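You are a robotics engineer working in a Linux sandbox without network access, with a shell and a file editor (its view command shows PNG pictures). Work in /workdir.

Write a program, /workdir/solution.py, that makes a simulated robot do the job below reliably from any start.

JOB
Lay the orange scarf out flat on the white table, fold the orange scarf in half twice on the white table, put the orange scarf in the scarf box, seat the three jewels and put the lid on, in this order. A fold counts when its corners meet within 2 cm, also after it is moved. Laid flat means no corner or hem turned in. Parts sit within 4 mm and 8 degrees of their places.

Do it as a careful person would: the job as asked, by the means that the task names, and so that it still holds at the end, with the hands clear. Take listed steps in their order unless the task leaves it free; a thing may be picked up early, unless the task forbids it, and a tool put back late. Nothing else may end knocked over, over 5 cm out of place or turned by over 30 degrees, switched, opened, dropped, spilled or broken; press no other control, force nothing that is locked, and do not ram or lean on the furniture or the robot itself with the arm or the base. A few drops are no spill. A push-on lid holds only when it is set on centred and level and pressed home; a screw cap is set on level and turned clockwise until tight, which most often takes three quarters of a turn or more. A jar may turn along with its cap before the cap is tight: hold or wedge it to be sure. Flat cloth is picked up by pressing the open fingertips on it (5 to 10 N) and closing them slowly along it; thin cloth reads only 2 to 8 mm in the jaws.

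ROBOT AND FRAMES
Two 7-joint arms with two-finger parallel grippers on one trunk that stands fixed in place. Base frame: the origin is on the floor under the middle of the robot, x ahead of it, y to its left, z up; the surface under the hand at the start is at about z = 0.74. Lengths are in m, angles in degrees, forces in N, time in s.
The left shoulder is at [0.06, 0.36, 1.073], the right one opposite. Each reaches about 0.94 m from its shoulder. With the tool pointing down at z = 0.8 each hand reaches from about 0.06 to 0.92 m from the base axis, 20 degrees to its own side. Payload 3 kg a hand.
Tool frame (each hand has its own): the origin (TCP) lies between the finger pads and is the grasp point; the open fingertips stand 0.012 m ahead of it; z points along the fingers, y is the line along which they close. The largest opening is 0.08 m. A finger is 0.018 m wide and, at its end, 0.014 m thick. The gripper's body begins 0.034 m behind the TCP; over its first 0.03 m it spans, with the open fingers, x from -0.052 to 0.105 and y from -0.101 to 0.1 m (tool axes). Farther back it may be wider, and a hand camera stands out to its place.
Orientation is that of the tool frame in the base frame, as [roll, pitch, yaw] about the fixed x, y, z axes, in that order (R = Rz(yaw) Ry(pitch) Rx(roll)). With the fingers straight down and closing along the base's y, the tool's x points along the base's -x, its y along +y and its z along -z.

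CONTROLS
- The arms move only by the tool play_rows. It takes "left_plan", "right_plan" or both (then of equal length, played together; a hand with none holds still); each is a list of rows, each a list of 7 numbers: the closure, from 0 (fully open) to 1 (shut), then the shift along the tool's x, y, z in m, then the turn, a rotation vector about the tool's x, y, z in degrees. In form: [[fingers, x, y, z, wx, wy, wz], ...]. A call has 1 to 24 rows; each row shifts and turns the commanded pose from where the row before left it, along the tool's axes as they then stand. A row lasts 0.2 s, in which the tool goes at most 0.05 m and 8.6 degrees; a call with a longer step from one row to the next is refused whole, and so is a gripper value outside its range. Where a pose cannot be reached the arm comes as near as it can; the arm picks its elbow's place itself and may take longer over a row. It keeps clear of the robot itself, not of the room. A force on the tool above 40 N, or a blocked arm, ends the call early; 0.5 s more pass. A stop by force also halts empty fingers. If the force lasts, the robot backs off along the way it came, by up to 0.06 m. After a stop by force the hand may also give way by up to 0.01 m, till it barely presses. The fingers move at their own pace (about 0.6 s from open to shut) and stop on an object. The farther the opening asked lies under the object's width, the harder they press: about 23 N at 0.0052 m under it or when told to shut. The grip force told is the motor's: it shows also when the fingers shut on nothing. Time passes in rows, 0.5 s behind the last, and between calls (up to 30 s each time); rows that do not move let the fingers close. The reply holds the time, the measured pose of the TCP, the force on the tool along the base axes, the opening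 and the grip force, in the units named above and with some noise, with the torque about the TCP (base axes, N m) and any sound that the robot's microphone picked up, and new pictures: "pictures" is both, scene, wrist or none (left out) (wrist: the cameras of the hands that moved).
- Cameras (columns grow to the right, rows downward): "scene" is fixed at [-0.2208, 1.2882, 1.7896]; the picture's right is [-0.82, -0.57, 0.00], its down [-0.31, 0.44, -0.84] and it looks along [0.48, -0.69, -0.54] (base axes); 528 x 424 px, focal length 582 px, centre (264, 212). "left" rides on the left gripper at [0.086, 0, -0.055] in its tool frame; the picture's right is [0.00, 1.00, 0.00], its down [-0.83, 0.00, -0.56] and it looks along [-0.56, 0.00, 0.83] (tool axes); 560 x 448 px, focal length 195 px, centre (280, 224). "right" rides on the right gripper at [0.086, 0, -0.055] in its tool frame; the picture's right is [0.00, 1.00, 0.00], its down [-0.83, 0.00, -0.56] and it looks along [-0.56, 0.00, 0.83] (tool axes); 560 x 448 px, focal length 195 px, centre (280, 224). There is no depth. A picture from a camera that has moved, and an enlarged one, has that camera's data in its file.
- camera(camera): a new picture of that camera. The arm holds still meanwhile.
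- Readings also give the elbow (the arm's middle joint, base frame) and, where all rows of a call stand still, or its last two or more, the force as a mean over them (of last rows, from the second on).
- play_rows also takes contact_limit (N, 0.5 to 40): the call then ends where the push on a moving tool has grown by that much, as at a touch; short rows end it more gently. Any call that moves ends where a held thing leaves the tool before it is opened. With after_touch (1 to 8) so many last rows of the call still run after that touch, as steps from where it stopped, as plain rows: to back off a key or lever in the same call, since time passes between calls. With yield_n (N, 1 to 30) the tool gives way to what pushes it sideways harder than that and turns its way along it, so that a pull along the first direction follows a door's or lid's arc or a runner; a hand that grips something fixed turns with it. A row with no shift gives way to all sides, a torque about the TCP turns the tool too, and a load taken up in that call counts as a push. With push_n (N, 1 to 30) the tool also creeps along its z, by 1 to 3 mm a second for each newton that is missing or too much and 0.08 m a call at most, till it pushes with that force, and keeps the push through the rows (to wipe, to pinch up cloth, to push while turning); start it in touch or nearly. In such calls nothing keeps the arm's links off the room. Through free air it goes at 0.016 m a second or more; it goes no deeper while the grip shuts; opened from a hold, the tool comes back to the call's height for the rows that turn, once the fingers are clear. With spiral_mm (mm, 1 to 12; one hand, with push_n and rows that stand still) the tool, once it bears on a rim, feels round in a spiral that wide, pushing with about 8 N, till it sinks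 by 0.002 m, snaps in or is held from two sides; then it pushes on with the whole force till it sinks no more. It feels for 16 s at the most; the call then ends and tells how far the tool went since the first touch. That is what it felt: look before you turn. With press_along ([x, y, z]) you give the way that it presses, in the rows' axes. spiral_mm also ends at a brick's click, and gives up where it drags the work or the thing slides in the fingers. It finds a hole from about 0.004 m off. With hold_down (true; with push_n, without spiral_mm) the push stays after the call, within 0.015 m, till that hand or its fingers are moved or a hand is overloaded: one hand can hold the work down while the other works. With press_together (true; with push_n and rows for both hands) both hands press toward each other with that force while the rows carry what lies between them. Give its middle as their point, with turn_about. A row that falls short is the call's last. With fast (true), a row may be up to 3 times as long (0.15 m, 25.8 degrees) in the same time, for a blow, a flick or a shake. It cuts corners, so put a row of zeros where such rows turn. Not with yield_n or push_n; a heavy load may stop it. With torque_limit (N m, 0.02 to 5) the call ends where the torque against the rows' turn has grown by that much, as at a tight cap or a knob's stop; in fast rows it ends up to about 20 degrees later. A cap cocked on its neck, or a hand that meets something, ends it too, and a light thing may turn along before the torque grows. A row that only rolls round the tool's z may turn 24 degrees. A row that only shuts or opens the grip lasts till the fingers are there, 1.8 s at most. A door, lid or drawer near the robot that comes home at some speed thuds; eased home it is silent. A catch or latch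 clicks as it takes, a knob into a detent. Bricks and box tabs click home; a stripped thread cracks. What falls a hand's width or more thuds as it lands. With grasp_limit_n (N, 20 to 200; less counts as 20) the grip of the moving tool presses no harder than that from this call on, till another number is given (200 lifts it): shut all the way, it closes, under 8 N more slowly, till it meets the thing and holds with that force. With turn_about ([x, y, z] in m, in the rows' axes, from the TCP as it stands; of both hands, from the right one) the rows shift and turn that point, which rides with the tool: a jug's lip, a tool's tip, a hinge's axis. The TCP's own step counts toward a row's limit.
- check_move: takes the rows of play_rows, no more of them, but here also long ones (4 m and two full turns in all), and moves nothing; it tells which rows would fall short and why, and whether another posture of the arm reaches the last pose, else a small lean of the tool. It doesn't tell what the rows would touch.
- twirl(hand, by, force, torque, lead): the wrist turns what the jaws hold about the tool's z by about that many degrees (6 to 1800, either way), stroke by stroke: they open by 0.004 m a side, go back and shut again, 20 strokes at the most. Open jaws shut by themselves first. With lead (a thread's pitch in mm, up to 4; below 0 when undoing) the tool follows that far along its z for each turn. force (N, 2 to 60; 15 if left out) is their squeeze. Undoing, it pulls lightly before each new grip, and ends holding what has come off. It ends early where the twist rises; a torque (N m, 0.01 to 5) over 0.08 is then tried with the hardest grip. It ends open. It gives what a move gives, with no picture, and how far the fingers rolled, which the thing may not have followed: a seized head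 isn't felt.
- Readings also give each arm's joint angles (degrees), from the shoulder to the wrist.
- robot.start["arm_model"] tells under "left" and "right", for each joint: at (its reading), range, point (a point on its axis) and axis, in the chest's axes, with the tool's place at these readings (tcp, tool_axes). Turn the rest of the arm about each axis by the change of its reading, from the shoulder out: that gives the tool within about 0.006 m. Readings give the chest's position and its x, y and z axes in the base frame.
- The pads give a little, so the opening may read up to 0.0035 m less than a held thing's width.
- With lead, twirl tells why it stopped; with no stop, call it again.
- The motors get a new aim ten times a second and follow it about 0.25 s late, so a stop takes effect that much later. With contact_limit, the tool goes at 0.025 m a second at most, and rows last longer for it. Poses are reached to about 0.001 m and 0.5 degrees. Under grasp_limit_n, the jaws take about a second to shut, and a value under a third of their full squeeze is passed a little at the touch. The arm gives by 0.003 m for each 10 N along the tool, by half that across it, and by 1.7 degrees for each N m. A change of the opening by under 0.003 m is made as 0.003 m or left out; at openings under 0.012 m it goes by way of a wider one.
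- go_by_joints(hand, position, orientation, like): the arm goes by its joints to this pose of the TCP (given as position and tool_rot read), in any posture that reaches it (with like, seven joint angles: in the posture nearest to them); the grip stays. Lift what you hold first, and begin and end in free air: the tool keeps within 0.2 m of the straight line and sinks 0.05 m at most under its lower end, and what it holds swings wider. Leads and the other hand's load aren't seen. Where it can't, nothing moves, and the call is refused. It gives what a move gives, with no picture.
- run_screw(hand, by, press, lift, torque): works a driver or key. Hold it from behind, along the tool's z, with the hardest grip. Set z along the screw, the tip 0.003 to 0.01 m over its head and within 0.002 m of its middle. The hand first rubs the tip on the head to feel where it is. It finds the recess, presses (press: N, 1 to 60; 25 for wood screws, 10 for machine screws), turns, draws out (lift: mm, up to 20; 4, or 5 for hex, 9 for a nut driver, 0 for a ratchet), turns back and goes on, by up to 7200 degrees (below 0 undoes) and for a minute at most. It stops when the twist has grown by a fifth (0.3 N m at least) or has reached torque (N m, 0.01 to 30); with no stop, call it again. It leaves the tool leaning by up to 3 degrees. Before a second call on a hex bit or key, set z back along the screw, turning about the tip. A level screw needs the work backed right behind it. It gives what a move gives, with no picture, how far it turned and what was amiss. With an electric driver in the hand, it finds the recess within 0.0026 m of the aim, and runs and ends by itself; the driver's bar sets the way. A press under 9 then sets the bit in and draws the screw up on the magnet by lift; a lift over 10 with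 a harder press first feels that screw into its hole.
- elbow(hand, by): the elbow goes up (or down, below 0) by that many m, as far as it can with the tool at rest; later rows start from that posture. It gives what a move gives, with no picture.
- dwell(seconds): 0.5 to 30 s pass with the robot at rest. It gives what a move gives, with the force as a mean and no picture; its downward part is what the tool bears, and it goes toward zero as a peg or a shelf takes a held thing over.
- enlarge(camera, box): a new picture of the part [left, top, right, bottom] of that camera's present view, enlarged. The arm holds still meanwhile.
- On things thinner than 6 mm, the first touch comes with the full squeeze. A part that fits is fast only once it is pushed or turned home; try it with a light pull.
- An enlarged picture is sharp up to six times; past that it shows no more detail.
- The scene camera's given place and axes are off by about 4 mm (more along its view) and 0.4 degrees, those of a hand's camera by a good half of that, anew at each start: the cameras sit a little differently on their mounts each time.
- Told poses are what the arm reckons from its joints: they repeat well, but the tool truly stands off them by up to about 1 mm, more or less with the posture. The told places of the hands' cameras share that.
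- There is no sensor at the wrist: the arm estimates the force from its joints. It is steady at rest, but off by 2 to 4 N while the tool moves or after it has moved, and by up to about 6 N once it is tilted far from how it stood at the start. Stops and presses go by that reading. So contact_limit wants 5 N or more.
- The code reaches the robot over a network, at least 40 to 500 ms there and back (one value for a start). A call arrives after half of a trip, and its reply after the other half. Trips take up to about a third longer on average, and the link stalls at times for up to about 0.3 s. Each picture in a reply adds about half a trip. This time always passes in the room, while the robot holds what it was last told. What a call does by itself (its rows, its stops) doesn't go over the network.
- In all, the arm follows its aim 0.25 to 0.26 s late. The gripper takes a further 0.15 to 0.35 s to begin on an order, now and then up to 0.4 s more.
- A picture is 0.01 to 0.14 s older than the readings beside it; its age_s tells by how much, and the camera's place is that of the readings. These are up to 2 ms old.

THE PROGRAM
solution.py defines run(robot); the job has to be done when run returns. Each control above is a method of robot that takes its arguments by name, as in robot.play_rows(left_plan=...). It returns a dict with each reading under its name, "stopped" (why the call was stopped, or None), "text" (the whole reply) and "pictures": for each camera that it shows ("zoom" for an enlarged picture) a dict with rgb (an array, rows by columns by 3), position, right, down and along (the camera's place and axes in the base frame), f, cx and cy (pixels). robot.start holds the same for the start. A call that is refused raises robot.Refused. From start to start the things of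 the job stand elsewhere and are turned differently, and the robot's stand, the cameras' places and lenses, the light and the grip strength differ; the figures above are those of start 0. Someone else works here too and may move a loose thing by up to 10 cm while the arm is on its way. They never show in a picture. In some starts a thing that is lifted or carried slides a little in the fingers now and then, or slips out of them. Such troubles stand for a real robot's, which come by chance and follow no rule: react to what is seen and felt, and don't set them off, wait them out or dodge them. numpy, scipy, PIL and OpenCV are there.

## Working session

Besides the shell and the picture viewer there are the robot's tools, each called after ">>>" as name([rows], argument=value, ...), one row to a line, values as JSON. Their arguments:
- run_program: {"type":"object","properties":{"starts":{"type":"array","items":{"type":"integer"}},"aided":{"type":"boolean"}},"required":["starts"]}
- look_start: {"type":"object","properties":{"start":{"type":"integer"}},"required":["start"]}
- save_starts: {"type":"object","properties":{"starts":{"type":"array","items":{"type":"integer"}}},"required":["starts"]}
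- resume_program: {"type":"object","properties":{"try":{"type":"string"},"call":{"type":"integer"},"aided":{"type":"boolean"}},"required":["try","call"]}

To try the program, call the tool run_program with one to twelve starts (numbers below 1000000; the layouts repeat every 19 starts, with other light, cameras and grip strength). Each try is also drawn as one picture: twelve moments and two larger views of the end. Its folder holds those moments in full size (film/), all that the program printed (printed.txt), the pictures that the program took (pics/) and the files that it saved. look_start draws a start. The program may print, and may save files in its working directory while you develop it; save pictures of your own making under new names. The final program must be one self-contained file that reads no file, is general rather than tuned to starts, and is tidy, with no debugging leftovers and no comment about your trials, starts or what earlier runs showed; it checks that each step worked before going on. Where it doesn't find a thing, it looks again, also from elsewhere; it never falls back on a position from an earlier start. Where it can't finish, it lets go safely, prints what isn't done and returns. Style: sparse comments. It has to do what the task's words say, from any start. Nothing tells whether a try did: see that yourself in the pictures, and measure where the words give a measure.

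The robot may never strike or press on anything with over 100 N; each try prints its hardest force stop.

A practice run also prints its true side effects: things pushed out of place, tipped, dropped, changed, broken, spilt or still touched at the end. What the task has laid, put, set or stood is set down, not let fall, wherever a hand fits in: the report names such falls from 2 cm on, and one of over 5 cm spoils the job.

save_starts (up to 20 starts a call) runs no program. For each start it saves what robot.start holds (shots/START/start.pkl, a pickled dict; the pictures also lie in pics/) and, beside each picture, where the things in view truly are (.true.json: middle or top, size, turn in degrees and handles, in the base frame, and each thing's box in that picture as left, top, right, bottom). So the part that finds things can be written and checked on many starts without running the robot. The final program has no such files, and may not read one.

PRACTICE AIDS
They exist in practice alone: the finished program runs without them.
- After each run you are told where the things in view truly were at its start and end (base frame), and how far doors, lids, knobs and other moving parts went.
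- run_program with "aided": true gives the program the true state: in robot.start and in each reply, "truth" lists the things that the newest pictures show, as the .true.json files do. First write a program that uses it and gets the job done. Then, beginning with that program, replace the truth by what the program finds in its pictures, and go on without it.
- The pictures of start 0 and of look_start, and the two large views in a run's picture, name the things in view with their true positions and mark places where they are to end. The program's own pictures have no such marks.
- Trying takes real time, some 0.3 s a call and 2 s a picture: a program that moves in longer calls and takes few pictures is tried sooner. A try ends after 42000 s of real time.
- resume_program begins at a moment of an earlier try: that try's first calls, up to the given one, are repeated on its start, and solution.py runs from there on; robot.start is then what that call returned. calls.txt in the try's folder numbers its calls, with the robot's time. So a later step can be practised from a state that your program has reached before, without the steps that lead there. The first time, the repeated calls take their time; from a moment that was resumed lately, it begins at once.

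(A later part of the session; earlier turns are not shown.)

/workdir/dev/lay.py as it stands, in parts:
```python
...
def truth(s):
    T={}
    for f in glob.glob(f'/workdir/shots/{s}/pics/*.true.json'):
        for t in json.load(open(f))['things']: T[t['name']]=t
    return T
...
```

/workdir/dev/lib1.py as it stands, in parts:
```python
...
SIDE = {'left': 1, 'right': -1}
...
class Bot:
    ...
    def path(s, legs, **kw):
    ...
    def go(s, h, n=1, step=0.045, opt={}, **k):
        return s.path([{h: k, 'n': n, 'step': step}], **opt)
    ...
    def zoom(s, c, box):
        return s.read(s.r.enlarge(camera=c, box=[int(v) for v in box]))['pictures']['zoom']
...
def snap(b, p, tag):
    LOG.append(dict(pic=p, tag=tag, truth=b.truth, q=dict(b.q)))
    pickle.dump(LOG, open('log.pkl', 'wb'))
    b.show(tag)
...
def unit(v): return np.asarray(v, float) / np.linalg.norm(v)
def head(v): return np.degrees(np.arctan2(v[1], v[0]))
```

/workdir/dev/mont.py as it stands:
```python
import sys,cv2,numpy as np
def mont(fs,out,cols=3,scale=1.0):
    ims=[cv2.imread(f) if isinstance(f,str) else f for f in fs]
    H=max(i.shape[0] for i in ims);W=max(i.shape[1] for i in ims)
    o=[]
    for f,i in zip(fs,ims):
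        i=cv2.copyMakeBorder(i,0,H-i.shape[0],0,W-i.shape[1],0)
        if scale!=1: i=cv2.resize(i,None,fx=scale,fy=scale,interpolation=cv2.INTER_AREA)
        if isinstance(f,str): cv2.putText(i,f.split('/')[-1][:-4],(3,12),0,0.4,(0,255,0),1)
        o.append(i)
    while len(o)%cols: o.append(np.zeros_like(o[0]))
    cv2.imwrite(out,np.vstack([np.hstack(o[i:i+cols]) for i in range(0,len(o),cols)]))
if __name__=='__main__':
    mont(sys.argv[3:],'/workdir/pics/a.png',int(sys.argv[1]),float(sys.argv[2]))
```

View /workdir/pics/a.png

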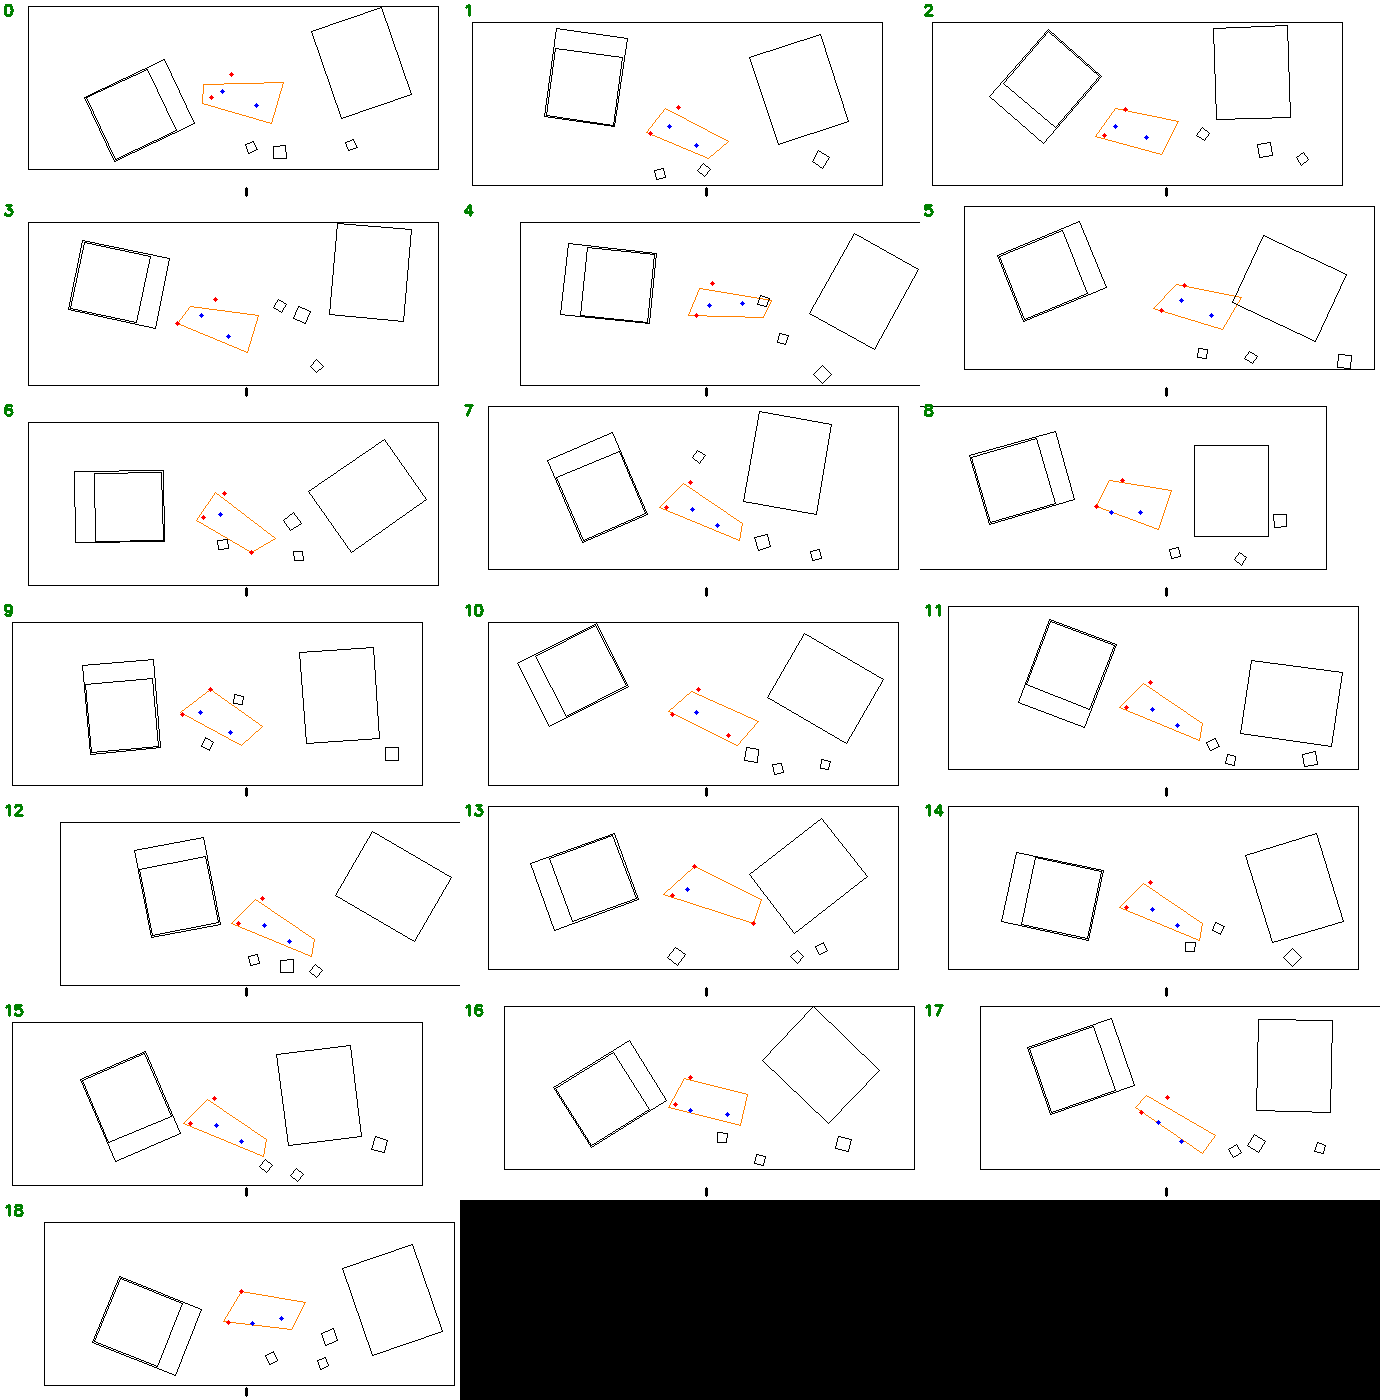

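```bash
cd /workdir; cat > dev/v4.py <<'E'
import pickle,cv2,numpy as np,sys
sys.path.insert(0,'/workdir/dev')
from mont import mont
def proj(p,X):
    d=np.asarray(X,float)-p['position']; z=d@p['along']
    return np.stack([p['cx']+p['f']*(d@p['right'])/z,p['cy']+p['f']*(d@p['down'])/z],-1)
ims=[]
for s in (10,2,17,0):
  L=pickle.load(open(f'/workdir/runs/004_start{s}/log.pkl','rb'))
  for l in L[:1]:
    im=l['pic']['rgb'][:,:,::-1].copy()
    U=proj(l['pic'],l['truth']['orange scarf']['own_corners'])
    for i,u in enumerate(U):
        cv2.circle(im,tuple(int(v) for v in u),6,[(0,0,255),(0,255,0),(255,0,0),(255,255,0)][i],1)
    ims.append(im)
mont(ims,'/workdir/pics/a.png',2,1.0)
E
python3 dev/v4.py
```

```text
(no output)
```

View /workdir/pics/a.png

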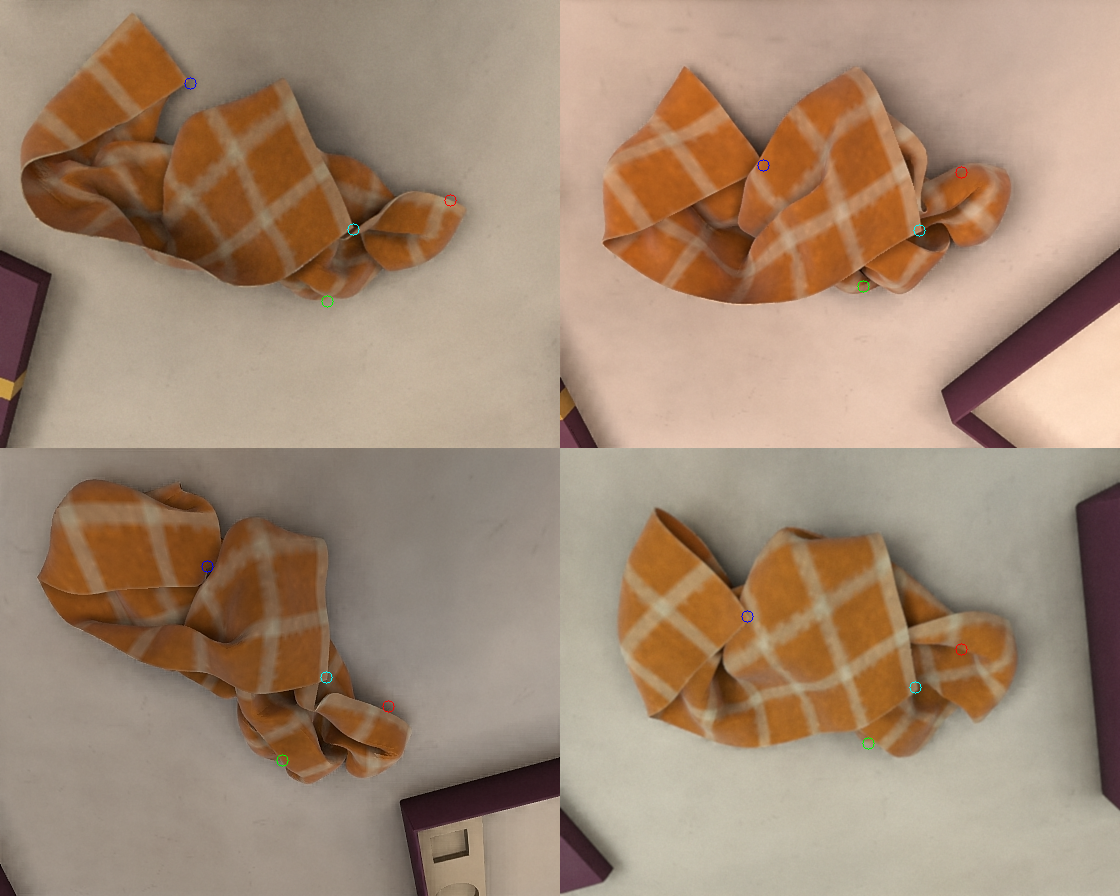

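```bash
cd /workdir; cat > dev/e10.py <<'E'

import os
def az(h, p): return head([p[0] - 0.06, p[1] - 0.36 * SIDE[h]])
def easy(h, p, yaw, period):
    c = az(h, p) - 45 * SIDE[h]
    return c + (yaw - c + period / 2) % period - period / 2
def over(b, h, p, z, yaw, back):
    e = np.array([np.cos(np.radians(yaw)), np.sin(np.radians(yaw))])
    b.path([{h: dict(z=max(0.93, min(z, b.q[h][2])))}, {h: dict(p=[*(np.array(p[:2]) - back * e), max(z, 0.93)], yaw=yaw, lean=0)}, {h: dict(z=z)}])
def run(robot):
    b = Bot(robot)
    L(os.getcwd(), sys.argv)
    T = dict(b.truth)
    b.path([{'left': dict(p=[0.58, 0.40, 1.12], yaw=0), 'right': dict(p=[0.58, -0.38, 1.12], yaw=0)}])
    snap(b, b.zoom('left', [105, 0, 455, 280]), 'sl'); snap(b, b.zoom('right', [105, 0, 455, 280]), 'sr')
    b.path([{'left': dict(p=[0.58, 0.0, 1.12]), 'right': dict(p=[0.5, -0.5, 1.12])}])
    snap(b, b.zoom('left', [105, 0, 455, 280]), 'sm')
    for n in ('scarf ring', 'round brooch', 'square brooch'):
        p = b.truth[n]['centre']
        h = 'left' if p[1] > -0.15 else 'right'
        if h == 'right': b.go('left', p=[0.5, 0.3, 1.05])
        else: b.go('right', p=[0.5, -0.5, 1.05])
        over(b, h, p, 0.85, 0, 0)
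        snap(b, b.zoom(h, [180, 110, 380, 270]), n)
        b.go(h, z=1.0)
    t = b.truth['scarf box']; l = b.truth['scarf box lid']
    b.go('right', p=[0.5, -0.5, 1.05])
    ya = easy('left', t['centre'], t['yaw'], 180)
    over(b, 'left', t['centre'], 1.0, ya, 0.0)
    snap(b, b.zoom('left', [105, 0, 455, 280]), 'box')
    ins = np.array(t['centre'][:2]) + unit(np.array(t['centre'][:2]) - b.truth['scarf box inside']['top'][:2]) * 0.107
    over(b, 'left', ins, 0.87, ya, -0.04)
    snap(b, b.zoom('left', [130, 30, 430, 270]), 'insert')
    ya = easy('right', l['centre'], l['yaw'] + 90, 180)
    over(b, 'right', l['centre'], 1.0, ya, 0.0)
    snap(b, b.zoom('right', [105, 0, 455, 280]), 'lid')
    over(b, 'right', l['centre'], 0.81, ya, 0.0)
    snap(b, b.zoom('right', [205, 160, 355, 280]), 'knob')
E
cat dev/lib1.py dev/e10.py > solution.py
```

```text
(no output)
```

>>> run_program(starts=[0,1,3,4,5,6,7,9,12,13,16,18], aided=true)

```text
start 0: the program ran to its end; ended at 31 s after 26 calls; force stops 0; side effects: none; picture: runs/012_start0/film.png
truly, at the start (base frame, m): orange scarf middle [0.652, 0.003, 0.756], its own corners [[0.654, 0.109, 0.741], [0.726, 0.046, 0.741], [0.629, -0.033, 0.773], [0.673, 0.074, 0.767]], 25% lying open; white table top [0.685, 0.04, 0.74], turned 0.0 degrees; scarf box inside top [0.602, 0.358, 0.744], turned -65.0 degrees; scarf box middle [0.614, 0.333, 0.763], turned -155.0 degrees; scarf box lid middle [0.762, -0.361, 0.761], turned 109.0 degrees; scarf ring middle [0.499, -0.017, 0.752], turned -67.0 degrees; round brooch middle [0.484, -0.106, 0.749], turned -86.0 degrees; square brooch middle [0.507, -0.329, 0.749], turned 110.0 degrees
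truly, at the end (base frame, m): orange scarf middle [0.652, 0.003, 0.756], its own corners [[0.654, 0.109, 0.741], [0.726, 0.046, 0.741], [0.629, -0.033, 0.773], [0.673, 0.074, 0.767]], 25% lying open; white table top [0.685, 0.04, 0.74], turned 0.0 degrees; scarf box inside top [0.602, 0.358, 0.744], turned -65.0 degrees; scarf box middle [0.614, 0.333, 0.763], turned -155.0 degrees; scarf box lid middle [0.762, -0.361, 0.761], turned 109.0 degrees; scarf ring middle [0.499, -0.017, 0.752], turned -67.0 degrees; round brooch middle [0.484, -0.106, 0.749], turned -86.0 degrees; leaflet middle [1.057, 0.04, 0.923], turned -90.0 degrees

start 1: the program ran to its end; ended at 47 s after 26 calls; force stops 0; side effects: none; picture: runs/012_start1/film.png
truly, at the start (base frame, m): orange scarf middle [0.543, 0.06, 0.764], its own corners [[0.542, 0.173, 0.741], [0.622, 0.086, 0.741], [0.506, 0.031, 0.765], [0.564, 0.115, 0.782]], 19% lying open; white table top [0.635, 0.09, 0.74], turned 0.0 degrees; scarf box inside top [0.688, 0.38, 0.744], turned -8.0 degrees; scarf box middle [0.716, 0.376, 0.763], turned -98.0 degrees; scarf box lid middle [0.68, -0.291, 0.761], turned -72.0 degrees; scarf ring middle [0.416, 0.143, 0.752], turned 15.0 degrees; round brooch middle [0.462, -0.359, 0.749], turned -123.0 degrees; square brooch middle [0.429, 0.007, 0.749], turned 51.0 degrees
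truly, at the end (base frame, m): orange scarf middle [0.543, 0.06, 0.764], its own corners [[0.542, 0.173, 0.741], [0.622, 0.086, 0.741], [0.506, 0.031, 0.765], [0.564, 0.115, 0.782]], 19% lying open; scarf box inside top [0.688, 0.38, 0.744], turned -8.0 degrees; scarf box middle [0.716, 0.376, 0.763], turned -98.0 degrees; scarf box lid middle [0.68, -0.291, 0.761], turned -72.0 degrees; scarf ring middle [0.416, 0.143, 0.752], turned 15.0 degrees; square brooch middle [0.429, 0.007, 0.749], turned 51.0 degrees; leaflet middle [1.006, 0.103, 0.923], turned -91.0 degrees

start 3: the program ran to its end; ended at 42 s after 26 calls; force stops 0; side effects: none; picture: runs/012_start3/film.png
truly, at the start (base frame, m): orange scarf middle [0.571, 0.078, 0.762], its own corners [[0.575, 0.215, 0.741], [0.647, 0.096, 0.741], [0.532, 0.054, 0.784], [0.6, 0.14, 0.762]], 20% lying open; white table top [0.635, 0.04, 0.74], turned 0.0 degrees; scarf box inside top [0.702, 0.424, 0.744], turned -102.0 degrees; scarf box middle [0.696, 0.397, 0.763], turned 168.0 degrees; scarf box lid middle [0.733, -0.389, 0.761], turned 85.0 degrees; scarf ring middle [0.629, -0.106, 0.752], turned -32.0 degrees; round brooch middle [0.599, -0.174, 0.749], turned -112.0 degrees; square brooch middle [0.44, -0.221, 0.749], turned -44.0 degrees
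truly, at the end (base frame, m): orange scarf middle [0.571, 0.078, 0.762], its own corners [[0.575, 0.215, 0.741], [0.647, 0.096, 0.741], [0.532, 0.054, 0.784], [0.6, 0.14, 0.762]], 20% lying open; white table top [0.635, 0.04, 0.74], turned 0.0 degrees; scarf box inside top [0.702, 0.424, 0.744], turned -102.0 degrees; scarf box middle [0.696, 0.397, 0.763], turned 168.0 degrees; scarf box lid middle [0.733, -0.389, 0.761], turned 85.0 degrees; scarf ring middle [0.629, -0.106, 0.752], turned -32.0 degrees; round brooch middle [0.599, -0.174, 0.749], turned -112.0 degrees; square brooch middle [0.44, -0.221, 0.749], turned -44.0 degrees; leaflet middle [1.007, 0.04, 0.923], turned -90.0 degrees

start 4: the program ran to its end; ended at 33 s after 26 calls; force stops 0; side effects: none; picture: runs/012_start4/film.png
truly, at the start (base frame, m): orange scarf middle [0.623, -0.068, 0.763], its own corners [[0.599, 0.03, 0.741], [0.697, -0.021, 0.741], [0.637, -0.115, 0.763], [0.63, -0.011, 0.787]], 21% lying open; white table top [0.635, -0.06, 0.74], turned 0.0 degrees; scarf box inside top [0.694, 0.276, 0.744], turned 84.0 degrees; scarf box middle [0.697, 0.304, 0.763], turned -6.0 degrees; scarf box lid middle [0.673, -0.494, 0.761], turned -119.0 degrees; scarf ring middle [0.643, -0.179, 0.752], turned -106.0 degrees; round brooch middle [0.414, -0.364, 0.749], turned -45.0 degrees; square brooch middle [0.525, -0.24, 0.749], turned -16.0 degrees
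truly, at the end (base frame, m): orange scarf middle [0.623, -0.068, 0.763], its own corners [[0.599, 0.03, 0.741], [0.697, -0.021, 0.741], [0.637, -0.115, 0.763], [0.63, -0.011, 0.787]], 21% lying open; scarf box inside top [0.694, 0.276, 0.744], turned 84.0 degrees; scarf box middle [0.697, 0.304, 0.763], turned -6.0 degrees; scarf box lid middle [0.673, -0.494, 0.761], turned -119.0 degrees; scarf ring middle [0.643, -0.179, 0.752], turned -106.0 degrees; round brooch middle [0.414, -0.364, 0.749], turned -45.0 degrees; square brooch middle [0.525, -0.24, 0.749], turned -16.0 degrees

start 5: the program ran to its end; ended at 42 s after 26 calls; force stops 0; side effects: none; picture: runs/012_start5/film.png
truly, at the start (base frame, m): orange scarf middle [0.629, -0.106, 0.763], its own corners [[0.613, 0.015, 0.741], [0.693, -0.059, 0.746], [0.597, -0.141, 0.752], [0.646, -0.048, 0.783]], 21% lying open; white table top [0.685, -0.01, 0.74], turned 0.0 degrees; scarf box inside top [0.725, 0.383, 0.744], turned -68.0 degrees; scarf box middle [0.736, 0.357, 0.763], turned -158.0 degrees; scarf box lid middle [0.683, -0.386, 0.761], turned -25.0 degrees; scarf ring middle [0.479, -0.114, 0.752], turned 82.0 degrees; round brooch middle [0.454, -0.557, 0.749], turned -5.0 degrees; square brooch middle [0.468, -0.266, 0.749], turned 56.0 degrees
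truly, at the end (base frame, m): orange scarf middle [0.629, -0.106, 0.763], its own corners [[0.613, 0.015, 0.741], [0.693, -0.059, 0.746], [0.597, -0.141, 0.752], [0.646, -0.048, 0.783]], 21% lying open; white table top [0.685, -0.01, 0.74], turned 0.0 degrees; scarf box inside top [0.725, 0.383, 0.744], turned -68.0 degrees; scarf box middle [0.736, 0.357, 0.763], turned -158.0 degrees; scarf box lid middle [0.683, -0.386, 0.761], turned -25.0 degrees; scarf ring middle [0.479, -0.114, 0.752], turned 82.0 degrees; round brooch middle [0.454, -0.557, 0.749], turned -5.0 degrees; square brooch middle [0.468, -0.266, 0.749], turned 56.0 degrees; leaflet middle [1.049, -0.044, 0.923], turned -90.0 degrees

start 6: the program ran to its end; ended at 40 s after 26 calls; force stops 0; side effects: none; picture: runs/012_start6/film.png
truly, at the start (base frame, m): orange scarf middle [0.591, 0.027, 0.761], its own corners [[0.593, 0.132, 0.742], [0.668, 0.067, 0.741], [0.482, -0.017, 0.741], [0.601, 0.079, 0.789]], 21% lying open; white table top [0.635, 0.04, 0.74], turned 0.0 degrees; scarf box inside top [0.626, 0.367, 0.744], turned 91.0 degrees; scarf box middle [0.626, 0.395, 0.763], turned 1.0 degrees; scarf box lid middle [0.66, -0.38, 0.761], turned -145.0 degrees; scarf ring middle [0.507, 0.072, 0.752], turned -174.0 degrees; round brooch middle [0.579, -0.145, 0.749], turned 126.0 degrees; square brooch middle [0.471, -0.164, 0.749], turned -178.0 degrees
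truly, at the end (base frame, m): orange scarf middle [0.591, 0.027, 0.761], its own corners [[0.593, 0.132, 0.742], [0.668, 0.067, 0.741], [0.482, -0.017, 0.741], [0.601, 0.079, 0.789]], 21% lying open; white table top [0.635, 0.04, 0.74], turned 0.0 degrees; scarf box inside top [0.626, 0.367, 0.744], turned 91.0 degrees; scarf box middle [0.626, 0.395, 0.763], turned 1.0 degrees; scarf box lid middle [0.66, -0.38, 0.761], turned -145.0 degrees; scarf ring middle [0.507, 0.072, 0.752], turned -174.0 degrees; round brooch middle [0.579, -0.145, 0.749], turned 126.0 degrees; square brooch middle [0.471, -0.164, 0.749], turned -178.0 degrees

start 7: the program ran to its end; ended at 39 s after 26 calls; force stops 0; side effects: none; picture: runs/012_start7/film.png
truly, at the start (base frame, m): orange scarf middle [0.616, 0.0, 0.763], its own corners [[0.624, 0.125, 0.741], [0.702, 0.049, 0.741], [0.566, -0.035, 0.75], [0.618, 0.042, 0.793]], 20% lying open; white table top [0.685, 0.04, 0.74], turned 0.0 degrees; scarf box inside top [0.66, 0.328, 0.744], turned 23.0 degrees; scarf box middle [0.686, 0.339, 0.763], turned -67.0 degrees; scarf box lid middle [0.763, -0.255, 0.761], turned 80.0 degrees; scarf ring middle [0.782, 0.023, 0.752], turned -125.0 degrees; round brooch middle [0.515, -0.177, 0.749], turned -75.0 degrees; square brooch middle [0.475, -0.343, 0.749], turned -76.0 degrees
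truly, at the end (base frame, m): orange scarf middle [0.616, 0.0, 0.763], its own corners [[0.624, 0.125, 0.741], [0.702, 0.049, 0.741], [0.566, -0.035, 0.75], [0.618, 0.042, 0.793]], 20% lying open; white table top [0.685, 0.04, 0.74], turned 0.0 degrees; scarf box inside top [0.66, 0.328, 0.744], turned 23.0 degrees; scarf box middle [0.686, 0.339, 0.763], turned -67.0 degrees; scarf box lid middle [0.763, -0.255, 0.761], turned 80.0 degrees; scarf ring middle [0.782, 0.023, 0.752], turned -125.0 degrees; round brooch middle [0.515, -0.177, 0.749], turned -75.0 degrees; square brooch middle [0.475, -0.343, 0.749], turned -76.0 degrees; leaflet middle [1.057, 0.04, 0.923], turned -90.0 degrees

start 9: the program ran to its end; ended at 43 s after 26 calls; force stops 0; side effects: none; picture: runs/012_start9/film.png
truly, at the start (base frame, m): orange scarf middle [0.586, 0.075, 0.762], its own corners [[0.602, 0.199, 0.741], [0.679, 0.111, 0.741], [0.544, 0.047, 0.765], [0.608, 0.141, 0.78]], 19% lying open; white table top [0.635, 0.09, 0.74], turned 0.0 degrees; scarf box inside top [0.599, 0.387, 0.744], turned 5.0 degrees; scarf box middle [0.626, 0.389, 0.763], turned -85.0 degrees; scarf box lid middle [0.661, -0.293, 0.761], turned 94.0 degrees; scarf ring middle [0.509, 0.12, 0.752], turned -118.0 degrees; round brooch middle [0.478, -0.457, 0.749], turned -90.0 degrees; square brooch middle [0.647, 0.023, 0.749], turned 83.0 degrees
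truly, at the end (base frame, m): orange scarf middle [0.586, 0.075, 0.762], its own corners [[0.602, 0.199, 0.741], [0.679, 0.111, 0.741], [0.544, 0.047, 0.765], [0.608, 0.141, 0.78]], 19% lying open; scarf box inside top [0.599, 0.387, 0.744], turned 5.0 degrees; scarf box middle [0.626, 0.389, 0.763], turned -85.0 degrees; scarf box lid middle [0.661, -0.293, 0.761], turned 94.0 degrees; scarf ring middle [0.509, 0.12, 0.752], turned -118.0 degrees; leaflet middle [1.007, 0.09, 0.923], turned -90.0 degrees

start 12: the program ran to its end; ended at 43 s after 26 calls; force stops 0; side effects: none; picture: runs/012_start12/film.png
truly, at the start (base frame, m): orange scarf middle [0.566, -0.1, 0.763], its own corners [[0.574, 0.025, 0.741], [0.652, -0.051, 0.741], [0.516, -0.135, 0.75], [0.568, -0.058, 0.793]], 20% lying open; white table top [0.635, -0.06, 0.74], turned 0.0 degrees; scarf box inside top [0.659, 0.209, 0.744], turned 11.0 degrees; scarf box middle [0.686, 0.214, 0.763], turned -79.0 degrees; scarf box lid middle [0.688, -0.461, 0.761], turned -30.0 degrees; scarf ring middle [0.459, -0.026, 0.752], turned 102.0 degrees; round brooch middle [0.44, -0.128, 0.749], turned 3.0 degrees; square brooch middle [0.425, -0.219, 0.749], turned -38.0 degrees
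truly, at the end (base frame, m): orange scarf middle [0.566, -0.1, 0.763], its own corners [[0.574, 0.025, 0.741], [0.652, -0.051, 0.741], [0.516, -0.135, 0.75], [0.568, -0.058, 0.793]], 20% lying open; white table top [0.635, -0.06, 0.74], turned 0.0 degrees; scarf box inside top [0.659, 0.209, 0.744], turned 11.0 degrees; scarf box middle [0.686, 0.214, 0.763], turned -79.0 degrees; scarf box lid middle [0.688, -0.461, 0.761], turned -30.0 degrees; scarf ring middle [0.459, -0.026, 0.752], turned 102.0 degrees; round brooch middle [0.44, -0.128, 0.749], turned 3.0 degrees; square brooch middle [0.425, -0.219, 0.749], turned -38.0 degrees; leaflet middle [1.007, -0.06, 0.923], turned -90.0 degrees

start 13: the program ran to its end; ended at 49 s after 26 calls; force stops 0; side effects: none; picture: runs/012_start13/film.png
truly, at the start (base frame, m): orange scarf middle [0.664, -0.002, 0.761], its own corners [[0.662, 0.105, 0.741], [0.753, 0.035, 0.741], [0.572, -0.147, 0.741], [0.681, 0.059, 0.8]], 21% lying open; white table top [0.685, 0.04, 0.74], turned 0.0 degrees; scarf box inside top [0.714, 0.354, 0.744], turned 110.0 degrees; scarf box middle [0.704, 0.38, 0.763], turned 20.0 degrees; scarf box lid middle [0.723, -0.319, 0.761], turned -142.0 degrees; scarf ring middle [0.47, -0.285, 0.752], turned 46.0 degrees; round brooch middle [0.471, 0.092, 0.749], turned 144.0 degrees; square brooch middle [0.495, -0.361, 0.749], turned -63.0 degrees
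truly, at the end (base frame, m): orange scarf middle [0.664, -0.002, 0.761], its own corners [[0.662, 0.105, 0.741], [0.753, 0.035, 0.741], [0.572, -0.147, 0.741], [0.681, 0.059, 0.8]], 21% lying open; white table top [0.685, 0.04, 0.74], turned 0.0 degrees; scarf box inside top [0.714, 0.354, 0.744], turned 110.0 degrees; scarf box middle [0.704, 0.38, 0.763], turned 20.0 degrees; scarf box lid middle [0.723, -0.319, 0.761], turned -142.0 degrees; scarf ring middle [0.47, -0.285, 0.752], turned 46.0 degrees; round brooch middle [0.471, 0.092, 0.749], turned 144.0 degrees; square brooch middle [0.495, -0.361, 0.749], turned -63.0 degrees

start 16: the program ran to its end; ended at 35 s after 26 calls; force stops 0; side effects: none; picture: runs/012_start16/film.png
truly, at the start (base frame, m): orange scarf middle [0.634, -0.006, 0.761], its own corners [[0.633, 0.096, 0.741], [0.718, 0.047, 0.741], [0.602, -0.068, 0.767], [0.615, 0.049, 0.759]], 21% lying open; white table top [0.685, -0.01, 0.74], turned 0.0 degrees; scarf box inside top [0.65, 0.323, 0.744], turned -58.0 degrees; scarf box middle [0.665, 0.299, 0.763], turned -148.0 degrees; scarf box lid middle [0.755, -0.36, 0.761], turned -44.0 degrees; scarf ring middle [0.529, -0.051, 0.752], turned -2.0 degrees; round brooch middle [0.509, -0.43, 0.749], turned -14.0 degrees; square brooch middle [0.46, -0.169, 0.749], turned -103.0 degrees
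truly, at the end (base frame, m): orange scarf middle [0.634, -0.006, 0.761], its own corners [[0.633, 0.096, 0.741], [0.718, 0.047, 0.741], [0.602, -0.068, 0.767], [0.615, 0.049, 0.759]], 21% lying open; white table top [0.685, -0.01, 0.74], turned 0.0 degrees; scarf box inside top [0.65, 0.323, 0.744], turned -58.0 degrees; scarf box middle [0.665, 0.299, 0.763], turned -148.0 degrees; scarf box lid middle [0.755, -0.36, 0.761], turned -44.0 degrees; scarf ring middle [0.529, -0.051, 0.752], turned -2.0 degrees; square brooch middle [0.46, -0.169, 0.749], turned -103.0 degrees; leaflet middle [1.054, -0.033, 0.923], turned -90.0 degrees

start 18: the program ran to its end; ended at 45 s after 26 calls; force stops 0; side effects: none; picture: runs/012_start18/film.png
truly, at the start (base frame, m): orange scarf middle [0.611, -0.062, 0.764], its own corners [[0.577, 0.056, 0.741], [0.673, 0.013, 0.741], [0.588, -0.11, 0.766], [0.572, -0.019, 0.774]], 18% lying open; white table top [0.635, -0.01, 0.74], turned 0.0 degrees; scarf box inside top [0.576, 0.335, 0.744], turned -112.0 degrees; scarf box middle [0.566, 0.309, 0.763], turned 158.0 degrees; scarf box lid middle [0.647, -0.459, 0.761], turned -71.0 degrees; scarf ring middle [0.466, -0.08, 0.752], turned 25.0 degrees; round brooch middle [0.532, -0.261, 0.749], turned 111.0 degrees; square brooch middle [0.449, -0.241, 0.749], turned -67.0 degrees
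truly, at the end (base frame, m): orange scarf middle [0.611, -0.062, 0.764], its own corners [[0.577, 0.056, 0.741], [0.673, 0.013, 0.741], [0.588, -0.11, 0.766], [0.572, -0.019, 0.774]], 18% lying open; white table top [0.635, -0.01, 0.74], turned 0.0 degrees; scarf box inside top [0.576, 0.335, 0.744], turned -112.0 degrees; scarf box middle [0.566, 0.309, 0.763], turned 158.0 degrees; scarf box lid middle [0.647, -0.459, 0.761], turned -71.0 degrees; scarf ring middle [0.466, -0.08, 0.752], turned 25.0 degrees; round brooch middle [0.532, -0.261, 0.749], turned 111.0 degrees; square brooch middle [0.449, -0.241, 0.749], turned -67.0 degrees
```

```bash
cd /workdir; head -1 runs/012_start0/log.txt; grep -h -E "TEXT|SHORT" runs/012_*/log.txt | cut -c1-200
```

```text
(no output)
```

```bash
cd /workdir; python3 dev/v2.py 012_start4 3 0.85
```

```text
(no output)
```

View /workdir/pics/a.png

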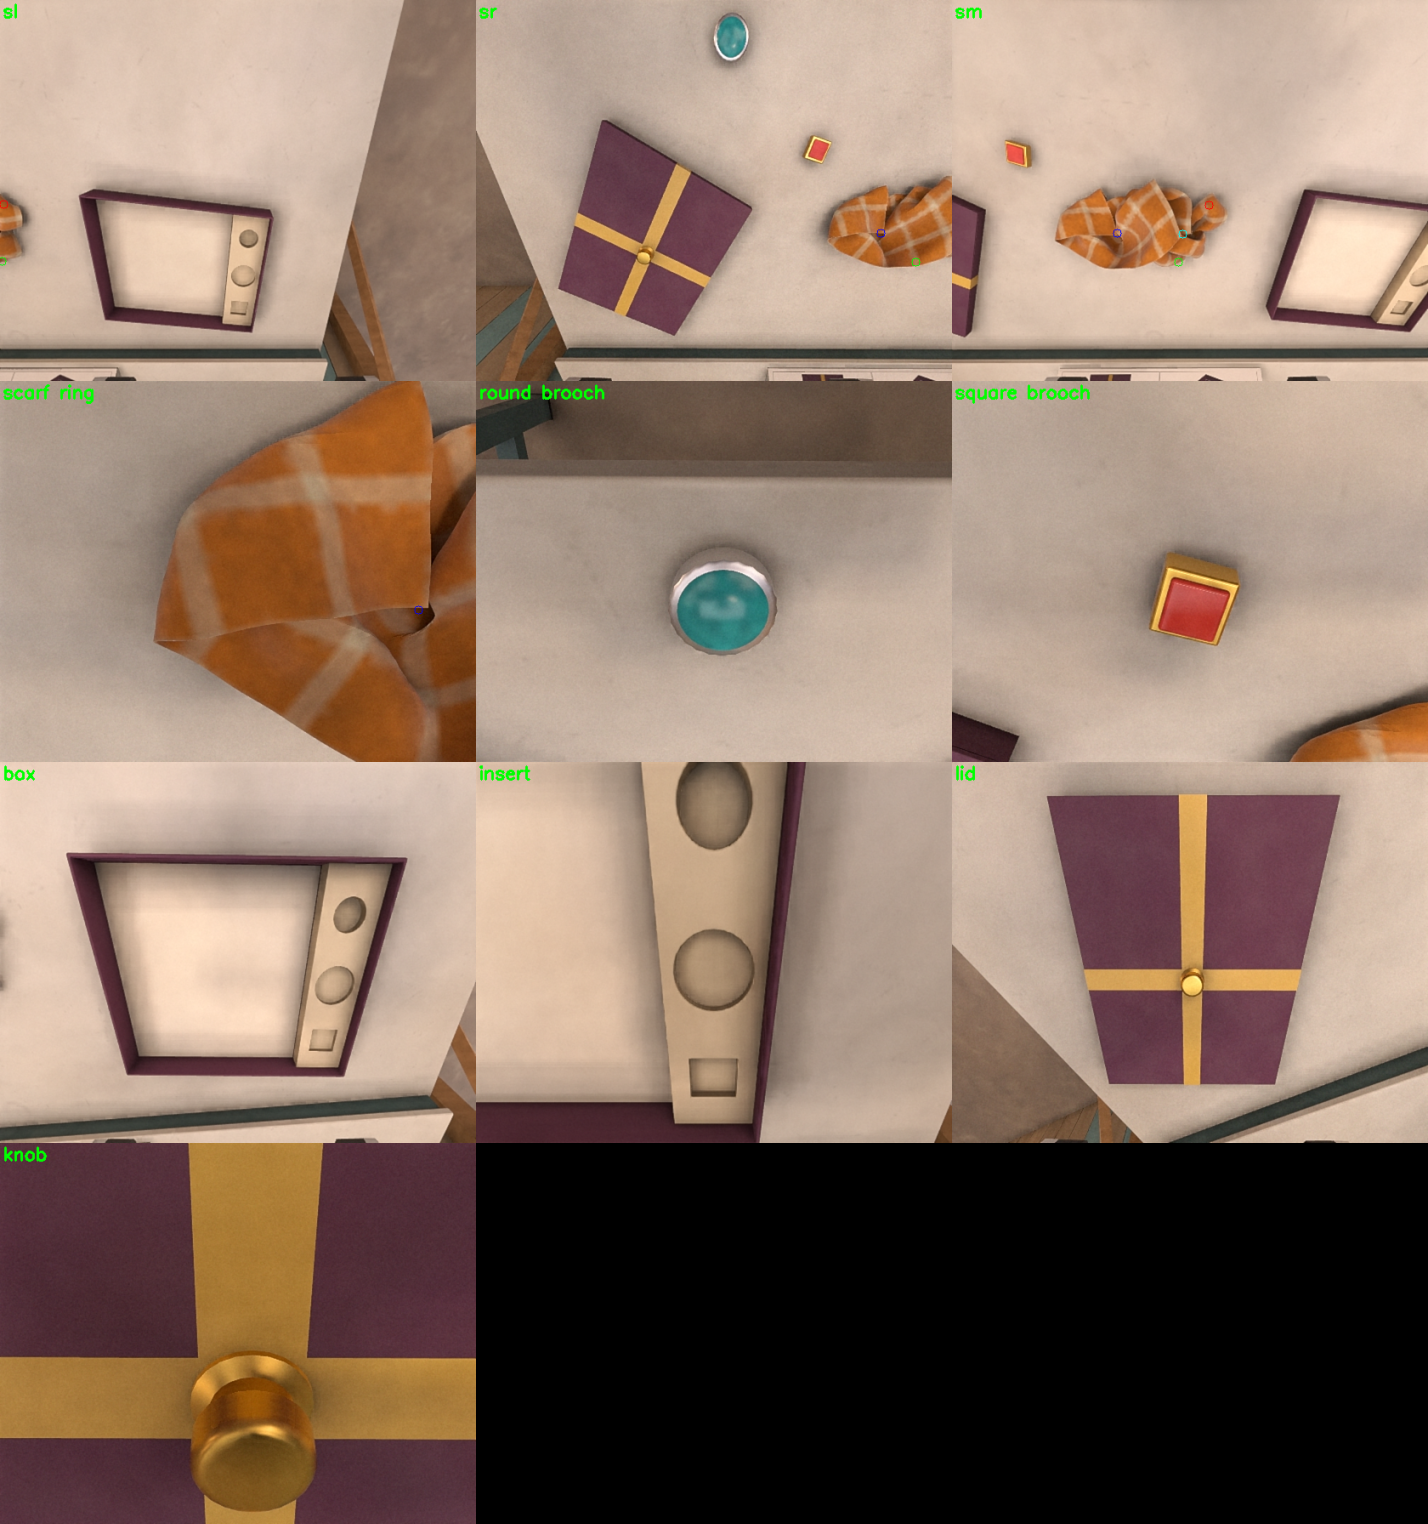

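```bash
cd /workdir; cat > dev/c1.py <<'E'
import pickle,cv2,numpy as np,glob,sys
np.set_printoptions(precision=2,suppress=True,linewidth=200)
def proj(p,X):
    d=np.asarray(X,float)-p['position']; z=d@p['along']
    return np.stack([p['cx']+p['f']*(d@p['right'])/z,p['cy']+p['f']*(d@p['down'])/z],-1)
def white(im):
    px=im[::4,::4].reshape(-1,3).astype(float)+1
    sat=1-px.min(1)/px.max(1); v=px.mean(1)
    px=px[(sat<0.33)&(v>70)&(px.max(1)<252)]
    return np.median(px[px.mean(1)>=np.percentile(px.mean(1),30)],0)
def at(p,X,W,r=2):
    u=proj(p,X).astype(int); c=np.median(p['rgb'][u[1]-r:u[1]+r+1,u[0]-r:u[0]+r+1].reshape(-1,3),0)/W
    return np.array([c[0],c[1]/c[0],c[2]/c[0]])
def loc(t,a,b,z):
    y=np.radians(t['yaw']); return [t['centre'][0]+a*np.cos(y)-b*np.sin(y),t['centre'][1]+a*np.sin(y)+b*np.cos(y),z]
for d in sorted(glob.glob('/workdir/runs/012_*')):
    L={l['tag']:l for l in pickle.load(open(d+'/log.pkl','rb'))}
    T=L['knob']['truth']
    Ws={k:white(l['pic']['rgb']) for k,l in L.items() if k!='knob'}
    print(d[-7:],'W',*[ (k[:3],Ws[k].round().astype(int).tolist()) for k in('sl','sm','box','sr','lid')])
    p=L['lid']['pic'];W=Ws['lid'];t=T['scarf box lid']
    p2=L['box']['pic'];W2=Ws['sl'];t2=T['scarf box']
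    im=L['sm']['pic']['rgb']/Ws['sm']; m=(im[...,2]/(im[...,0]+1e-3)<0.5)&(im[...,0]>0.3); u=proj(L['sm']['pic'],T['orange scarf']['centre']).astype(int)
    mm=np.zeros_like(m);mm[u[1]-25:u[1]+25,u[0]-40:u[0]+40]=1;px=im[m&mm]
    print('   purple',at(p,loc(t,.05,.06,.762),W),'ribbon',at(p,loc(t,.06,0,.762),W),'floor',at(p2,loc(t2,0,0,.744),W2),'scarf',np.median(px[:,0]).round(2),np.percentile(px[:,1]/px[:,0],[5,50,95]),np.percentile(px[:,2]/px[:,0],[5,50]))
    print('   ',*[(n[:7],at(L[n]['pic'],np.add(T[n]['centre'],o),Ws[n],4).round(2).tolist()) for n,o in(('scarf ring',[-0.014,0,0]),('round brooch',[0.008,0,0.007]),('square brooch',[0,0,0.008]))])
E
python3 dev/c1.py; cat > dev/v5.py <<'E'
import pickle,cv2,numpy as np,sys,glob
sys.path.insert(0,'/workdir/dev')
from mont import mont
ims=[]
for d in sorted(glob.glob('/workdir/runs/012_*')):
    L={l['tag']:l for l in pickle.load(open(d+'/log.pkl','rb'))}
    for n in ('scarf ring','round brooch','square brooch'): ims.append(L[n]['pic']['rgb'][130:380,160:420,::-1].copy())
mont(ims,'/workdir/pics/a.png',9,0.6)
E
python3 dev/v5.py
```

```text
_start0 W ('sl', [190, 185, 168]) ('sm', [172, 166, 151]) ('box', [179, 173, 157]) ('sr', [185, 177, 162]) ('lid', [154, 146, 132])
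   purple [0.51 0.62 0.88] ribbon [1.12 0.85 0.49] floor [1.05 0.98 0.97] scarf 0.91 [0.62 0.65 0.73] [0.23 0.28]
    ('scarf r', [0.77, 0.81, 0.46]) ('round b', [0.24, 3.12, 3.27]) ('square ', [0.95, 0.38, 0.38])
_start1 W ('sl', [183, 166, 152]) ('sm', [208, 188, 170]) ('box', [189, 170, 154]) ('sr', [210, 190, 171]) ('lid', [192, 174, 157])
   purple [0.51 0.64 0.88] ribbon [1.01 0.85 0.48] floor [1.15 0.99 0.96] scarf 0.75 [0.61 0.64 0.72] [0.23 0.31]
    ('scarf r', [0.88, 0.81, 0.46]) ('round b', [0.24, 3.19, 3.41]) ('square ', [1.04, 0.44, 0.46])
start12 W ('sl', [204, 189, 172]) ('sm', [200, 183, 166]) ('box', [169, 155, 140]) ('sr', [187, 171, 156]) ('lid', [155, 142, 128])
   purple [0.5  0.64 0.88] ribbon [1.11 0.87 0.53] floor [0.93 0.98 0.95] scarf 0.78 [0.6  0.63 0.71] [0.22 0.3 ]
    ('scarf r', [0.72, 0.78, 0.34]) ('round b', [0.28, 2.73, 2.93]) ('square ', [1.11, 0.56, 0.57])
start13 W ('sl', [228, 201, 179]) ('sm', [207, 182, 161]) ('box', [198, 173, 153]) ('sr', [197, 175, 156]) ('lid', [183, 163, 144])
   purple [0.43 0.65 0.9 ] ribbon [0.98 0.85 0.48] floor [0.96 0.97 0.95] scarf 0.85 [0.58 0.63 0.73] [0.2  0.25]
    ('scarf r', [0.68, 0.77, 0.35]) ('round b', [0.24, 2.75, 2.94]) ('square ', [1.02, 0.47, 0.5])
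start16 W ('sl', [211, 196, 186]) ('sm', [192, 177, 167]) ('box', [205, 189, 180]) ('sr', [198, 175, 157]) ('lid', [199, 176, 157])
   purple [0.53 0.64 0.87] ribbon [1.03 0.87 0.52] floor [1.11 0.98 0.96] scarf 0.84 [0.59 0.65 0.71] [0.23 0.33]
    ('scarf r', [0.53, 0.83, 0.52]) ('round b', [0.24, 3.14, 3.32]) ('square ', [0.99, 0.57, 0.57])
start18 W ('sl', [213, 202, 192]) ('sm', [196, 184, 172]) ('box', [195, 184, 174]) ('sr', [214, 202, 191]) ('lid', [186, 175, 165])
   purple [0.51 0.64 0.89] ribbon [1.   0.86 0.5 ] floor [1.05 0.99 0.96] scarf 0.71 [0.6  0.64 0.71] [0.23 0.33]
    ('scarf r', [0.75, 0.79, 0.41]) ('round b', [0.24, 3.0, 3.28]) ('square ', [0.97, 0.43, 0.45])
_start3 W ('sl', [225, 197, 176]) ('sm', [236, 207, 188]) ('box', [230, 203, 184]) ('sr', [188, 171, 157]) ('lid', [174, 158, 144])
   purple [0.52 0.64 0.87] ribbon [1.09 0.85 0.49] floor [1.11 1.   1.  ] scarf 0.81 [0.6  0.65 0.73] [0.23 0.29]
    ('scarf r', [0.78, 0.79, 0.44]) ('round b', [0.22, 3.04, 3.32]) ('square ', [0.98, 0.41, 0.39])
_start4 W ('sl', [219, 194, 177]) ('sm', [225, 199, 179]) ('box', [224, 198, 179]) ('sr', [211, 188, 170]) ('lid', [211, 187, 169])
   purple [0.45 0.64 0.87] ribbon [1.03 0.86 0.52] floor [1.07 0.98 0.96] scarf 0.84 [0.58 0.64 0.72] [0.21 0.3 ]
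    ('scarf r', [0.77, 0.6, 0.21]) ('round b', [0.24, 3.05, 3.23]) ('square ', [0.93, 0.33, 0.29])
_start5 W ('sl', [187, 176, 169]) ('sm', [182, 171, 162]) ('box', [160, 150, 142]) ('sr', [181, 166, 150]) ('lid', [172, 157, 142])
   purple [0.51 0.63 0.88] ribbon [1.12 0.86 0.54] floor [0.97 0.99 0.94] scarf 0.9 [0.61 0.65 0.72] [0.23 0.3 ]
    ('scarf r', [0.65, 0.76, 0.32]) ('round b', [0.23, 3.16, 3.4]) ('square ', [1.05, 0.52, 0.55])
_start6 W ('sl', [169, 170, 164]) ('sm', [165, 165, 159]) ('box', [180, 179, 174]) ('sr', [195, 167, 148]) ('lid', [179, 153, 136])
   purple [0.47 0.61 0.88] ribbon [1.03 0.84 0.43] floor [1.17 0.98 0.96] scarf 0.75 [0.6  0.63 0.71] [0.22 0.3 ]
    ('scarf r', [0.63, 0.86, 0.66]) ('round b', [0.2, 3.24, 3.49]) ('square ', [0.93, 0.34, 0.31])
_start7 W ('sl', [189, 173, 159]) ('sm', [183, 167, 152]) ('box', [167, 153, 140]) ('sr', [176, 161, 144]) ('lid', [164, 151, 133])
   purple [0.51 0.65 0.88] ribbon [1.1  0.85 0.48] floor [1.02 0.99 0.96] scarf 0.75 [0.57 0.62 0.71] [0.19 0.26]
    ('scarf r', [0.81, 0.8, 0.43]) ('round b', [0.23, 3.14, 3.34]) ('square ', [1.0, 0.45, 0.46])
_start9 W ('sl', [199, 184, 169]) ('sm', [224, 207, 188]) ('box', [206, 190, 173]) ('sr', [218, 202, 182]) ('lid', [206, 192, 173])
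   purple [0.52 0.63 0.87] ribbon [1.1  0.85 0.49] floor [1.18 0.99 0.96] scarf 0.81 [0.6  0.64 0.71] [0.22 0.3 ]
    ('scarf r', [0.86, 0.79, 0.36]) ('round b', [0.26, 3.26, 3.5]) ('square ', [0.87, 0.32, 0.27])
```

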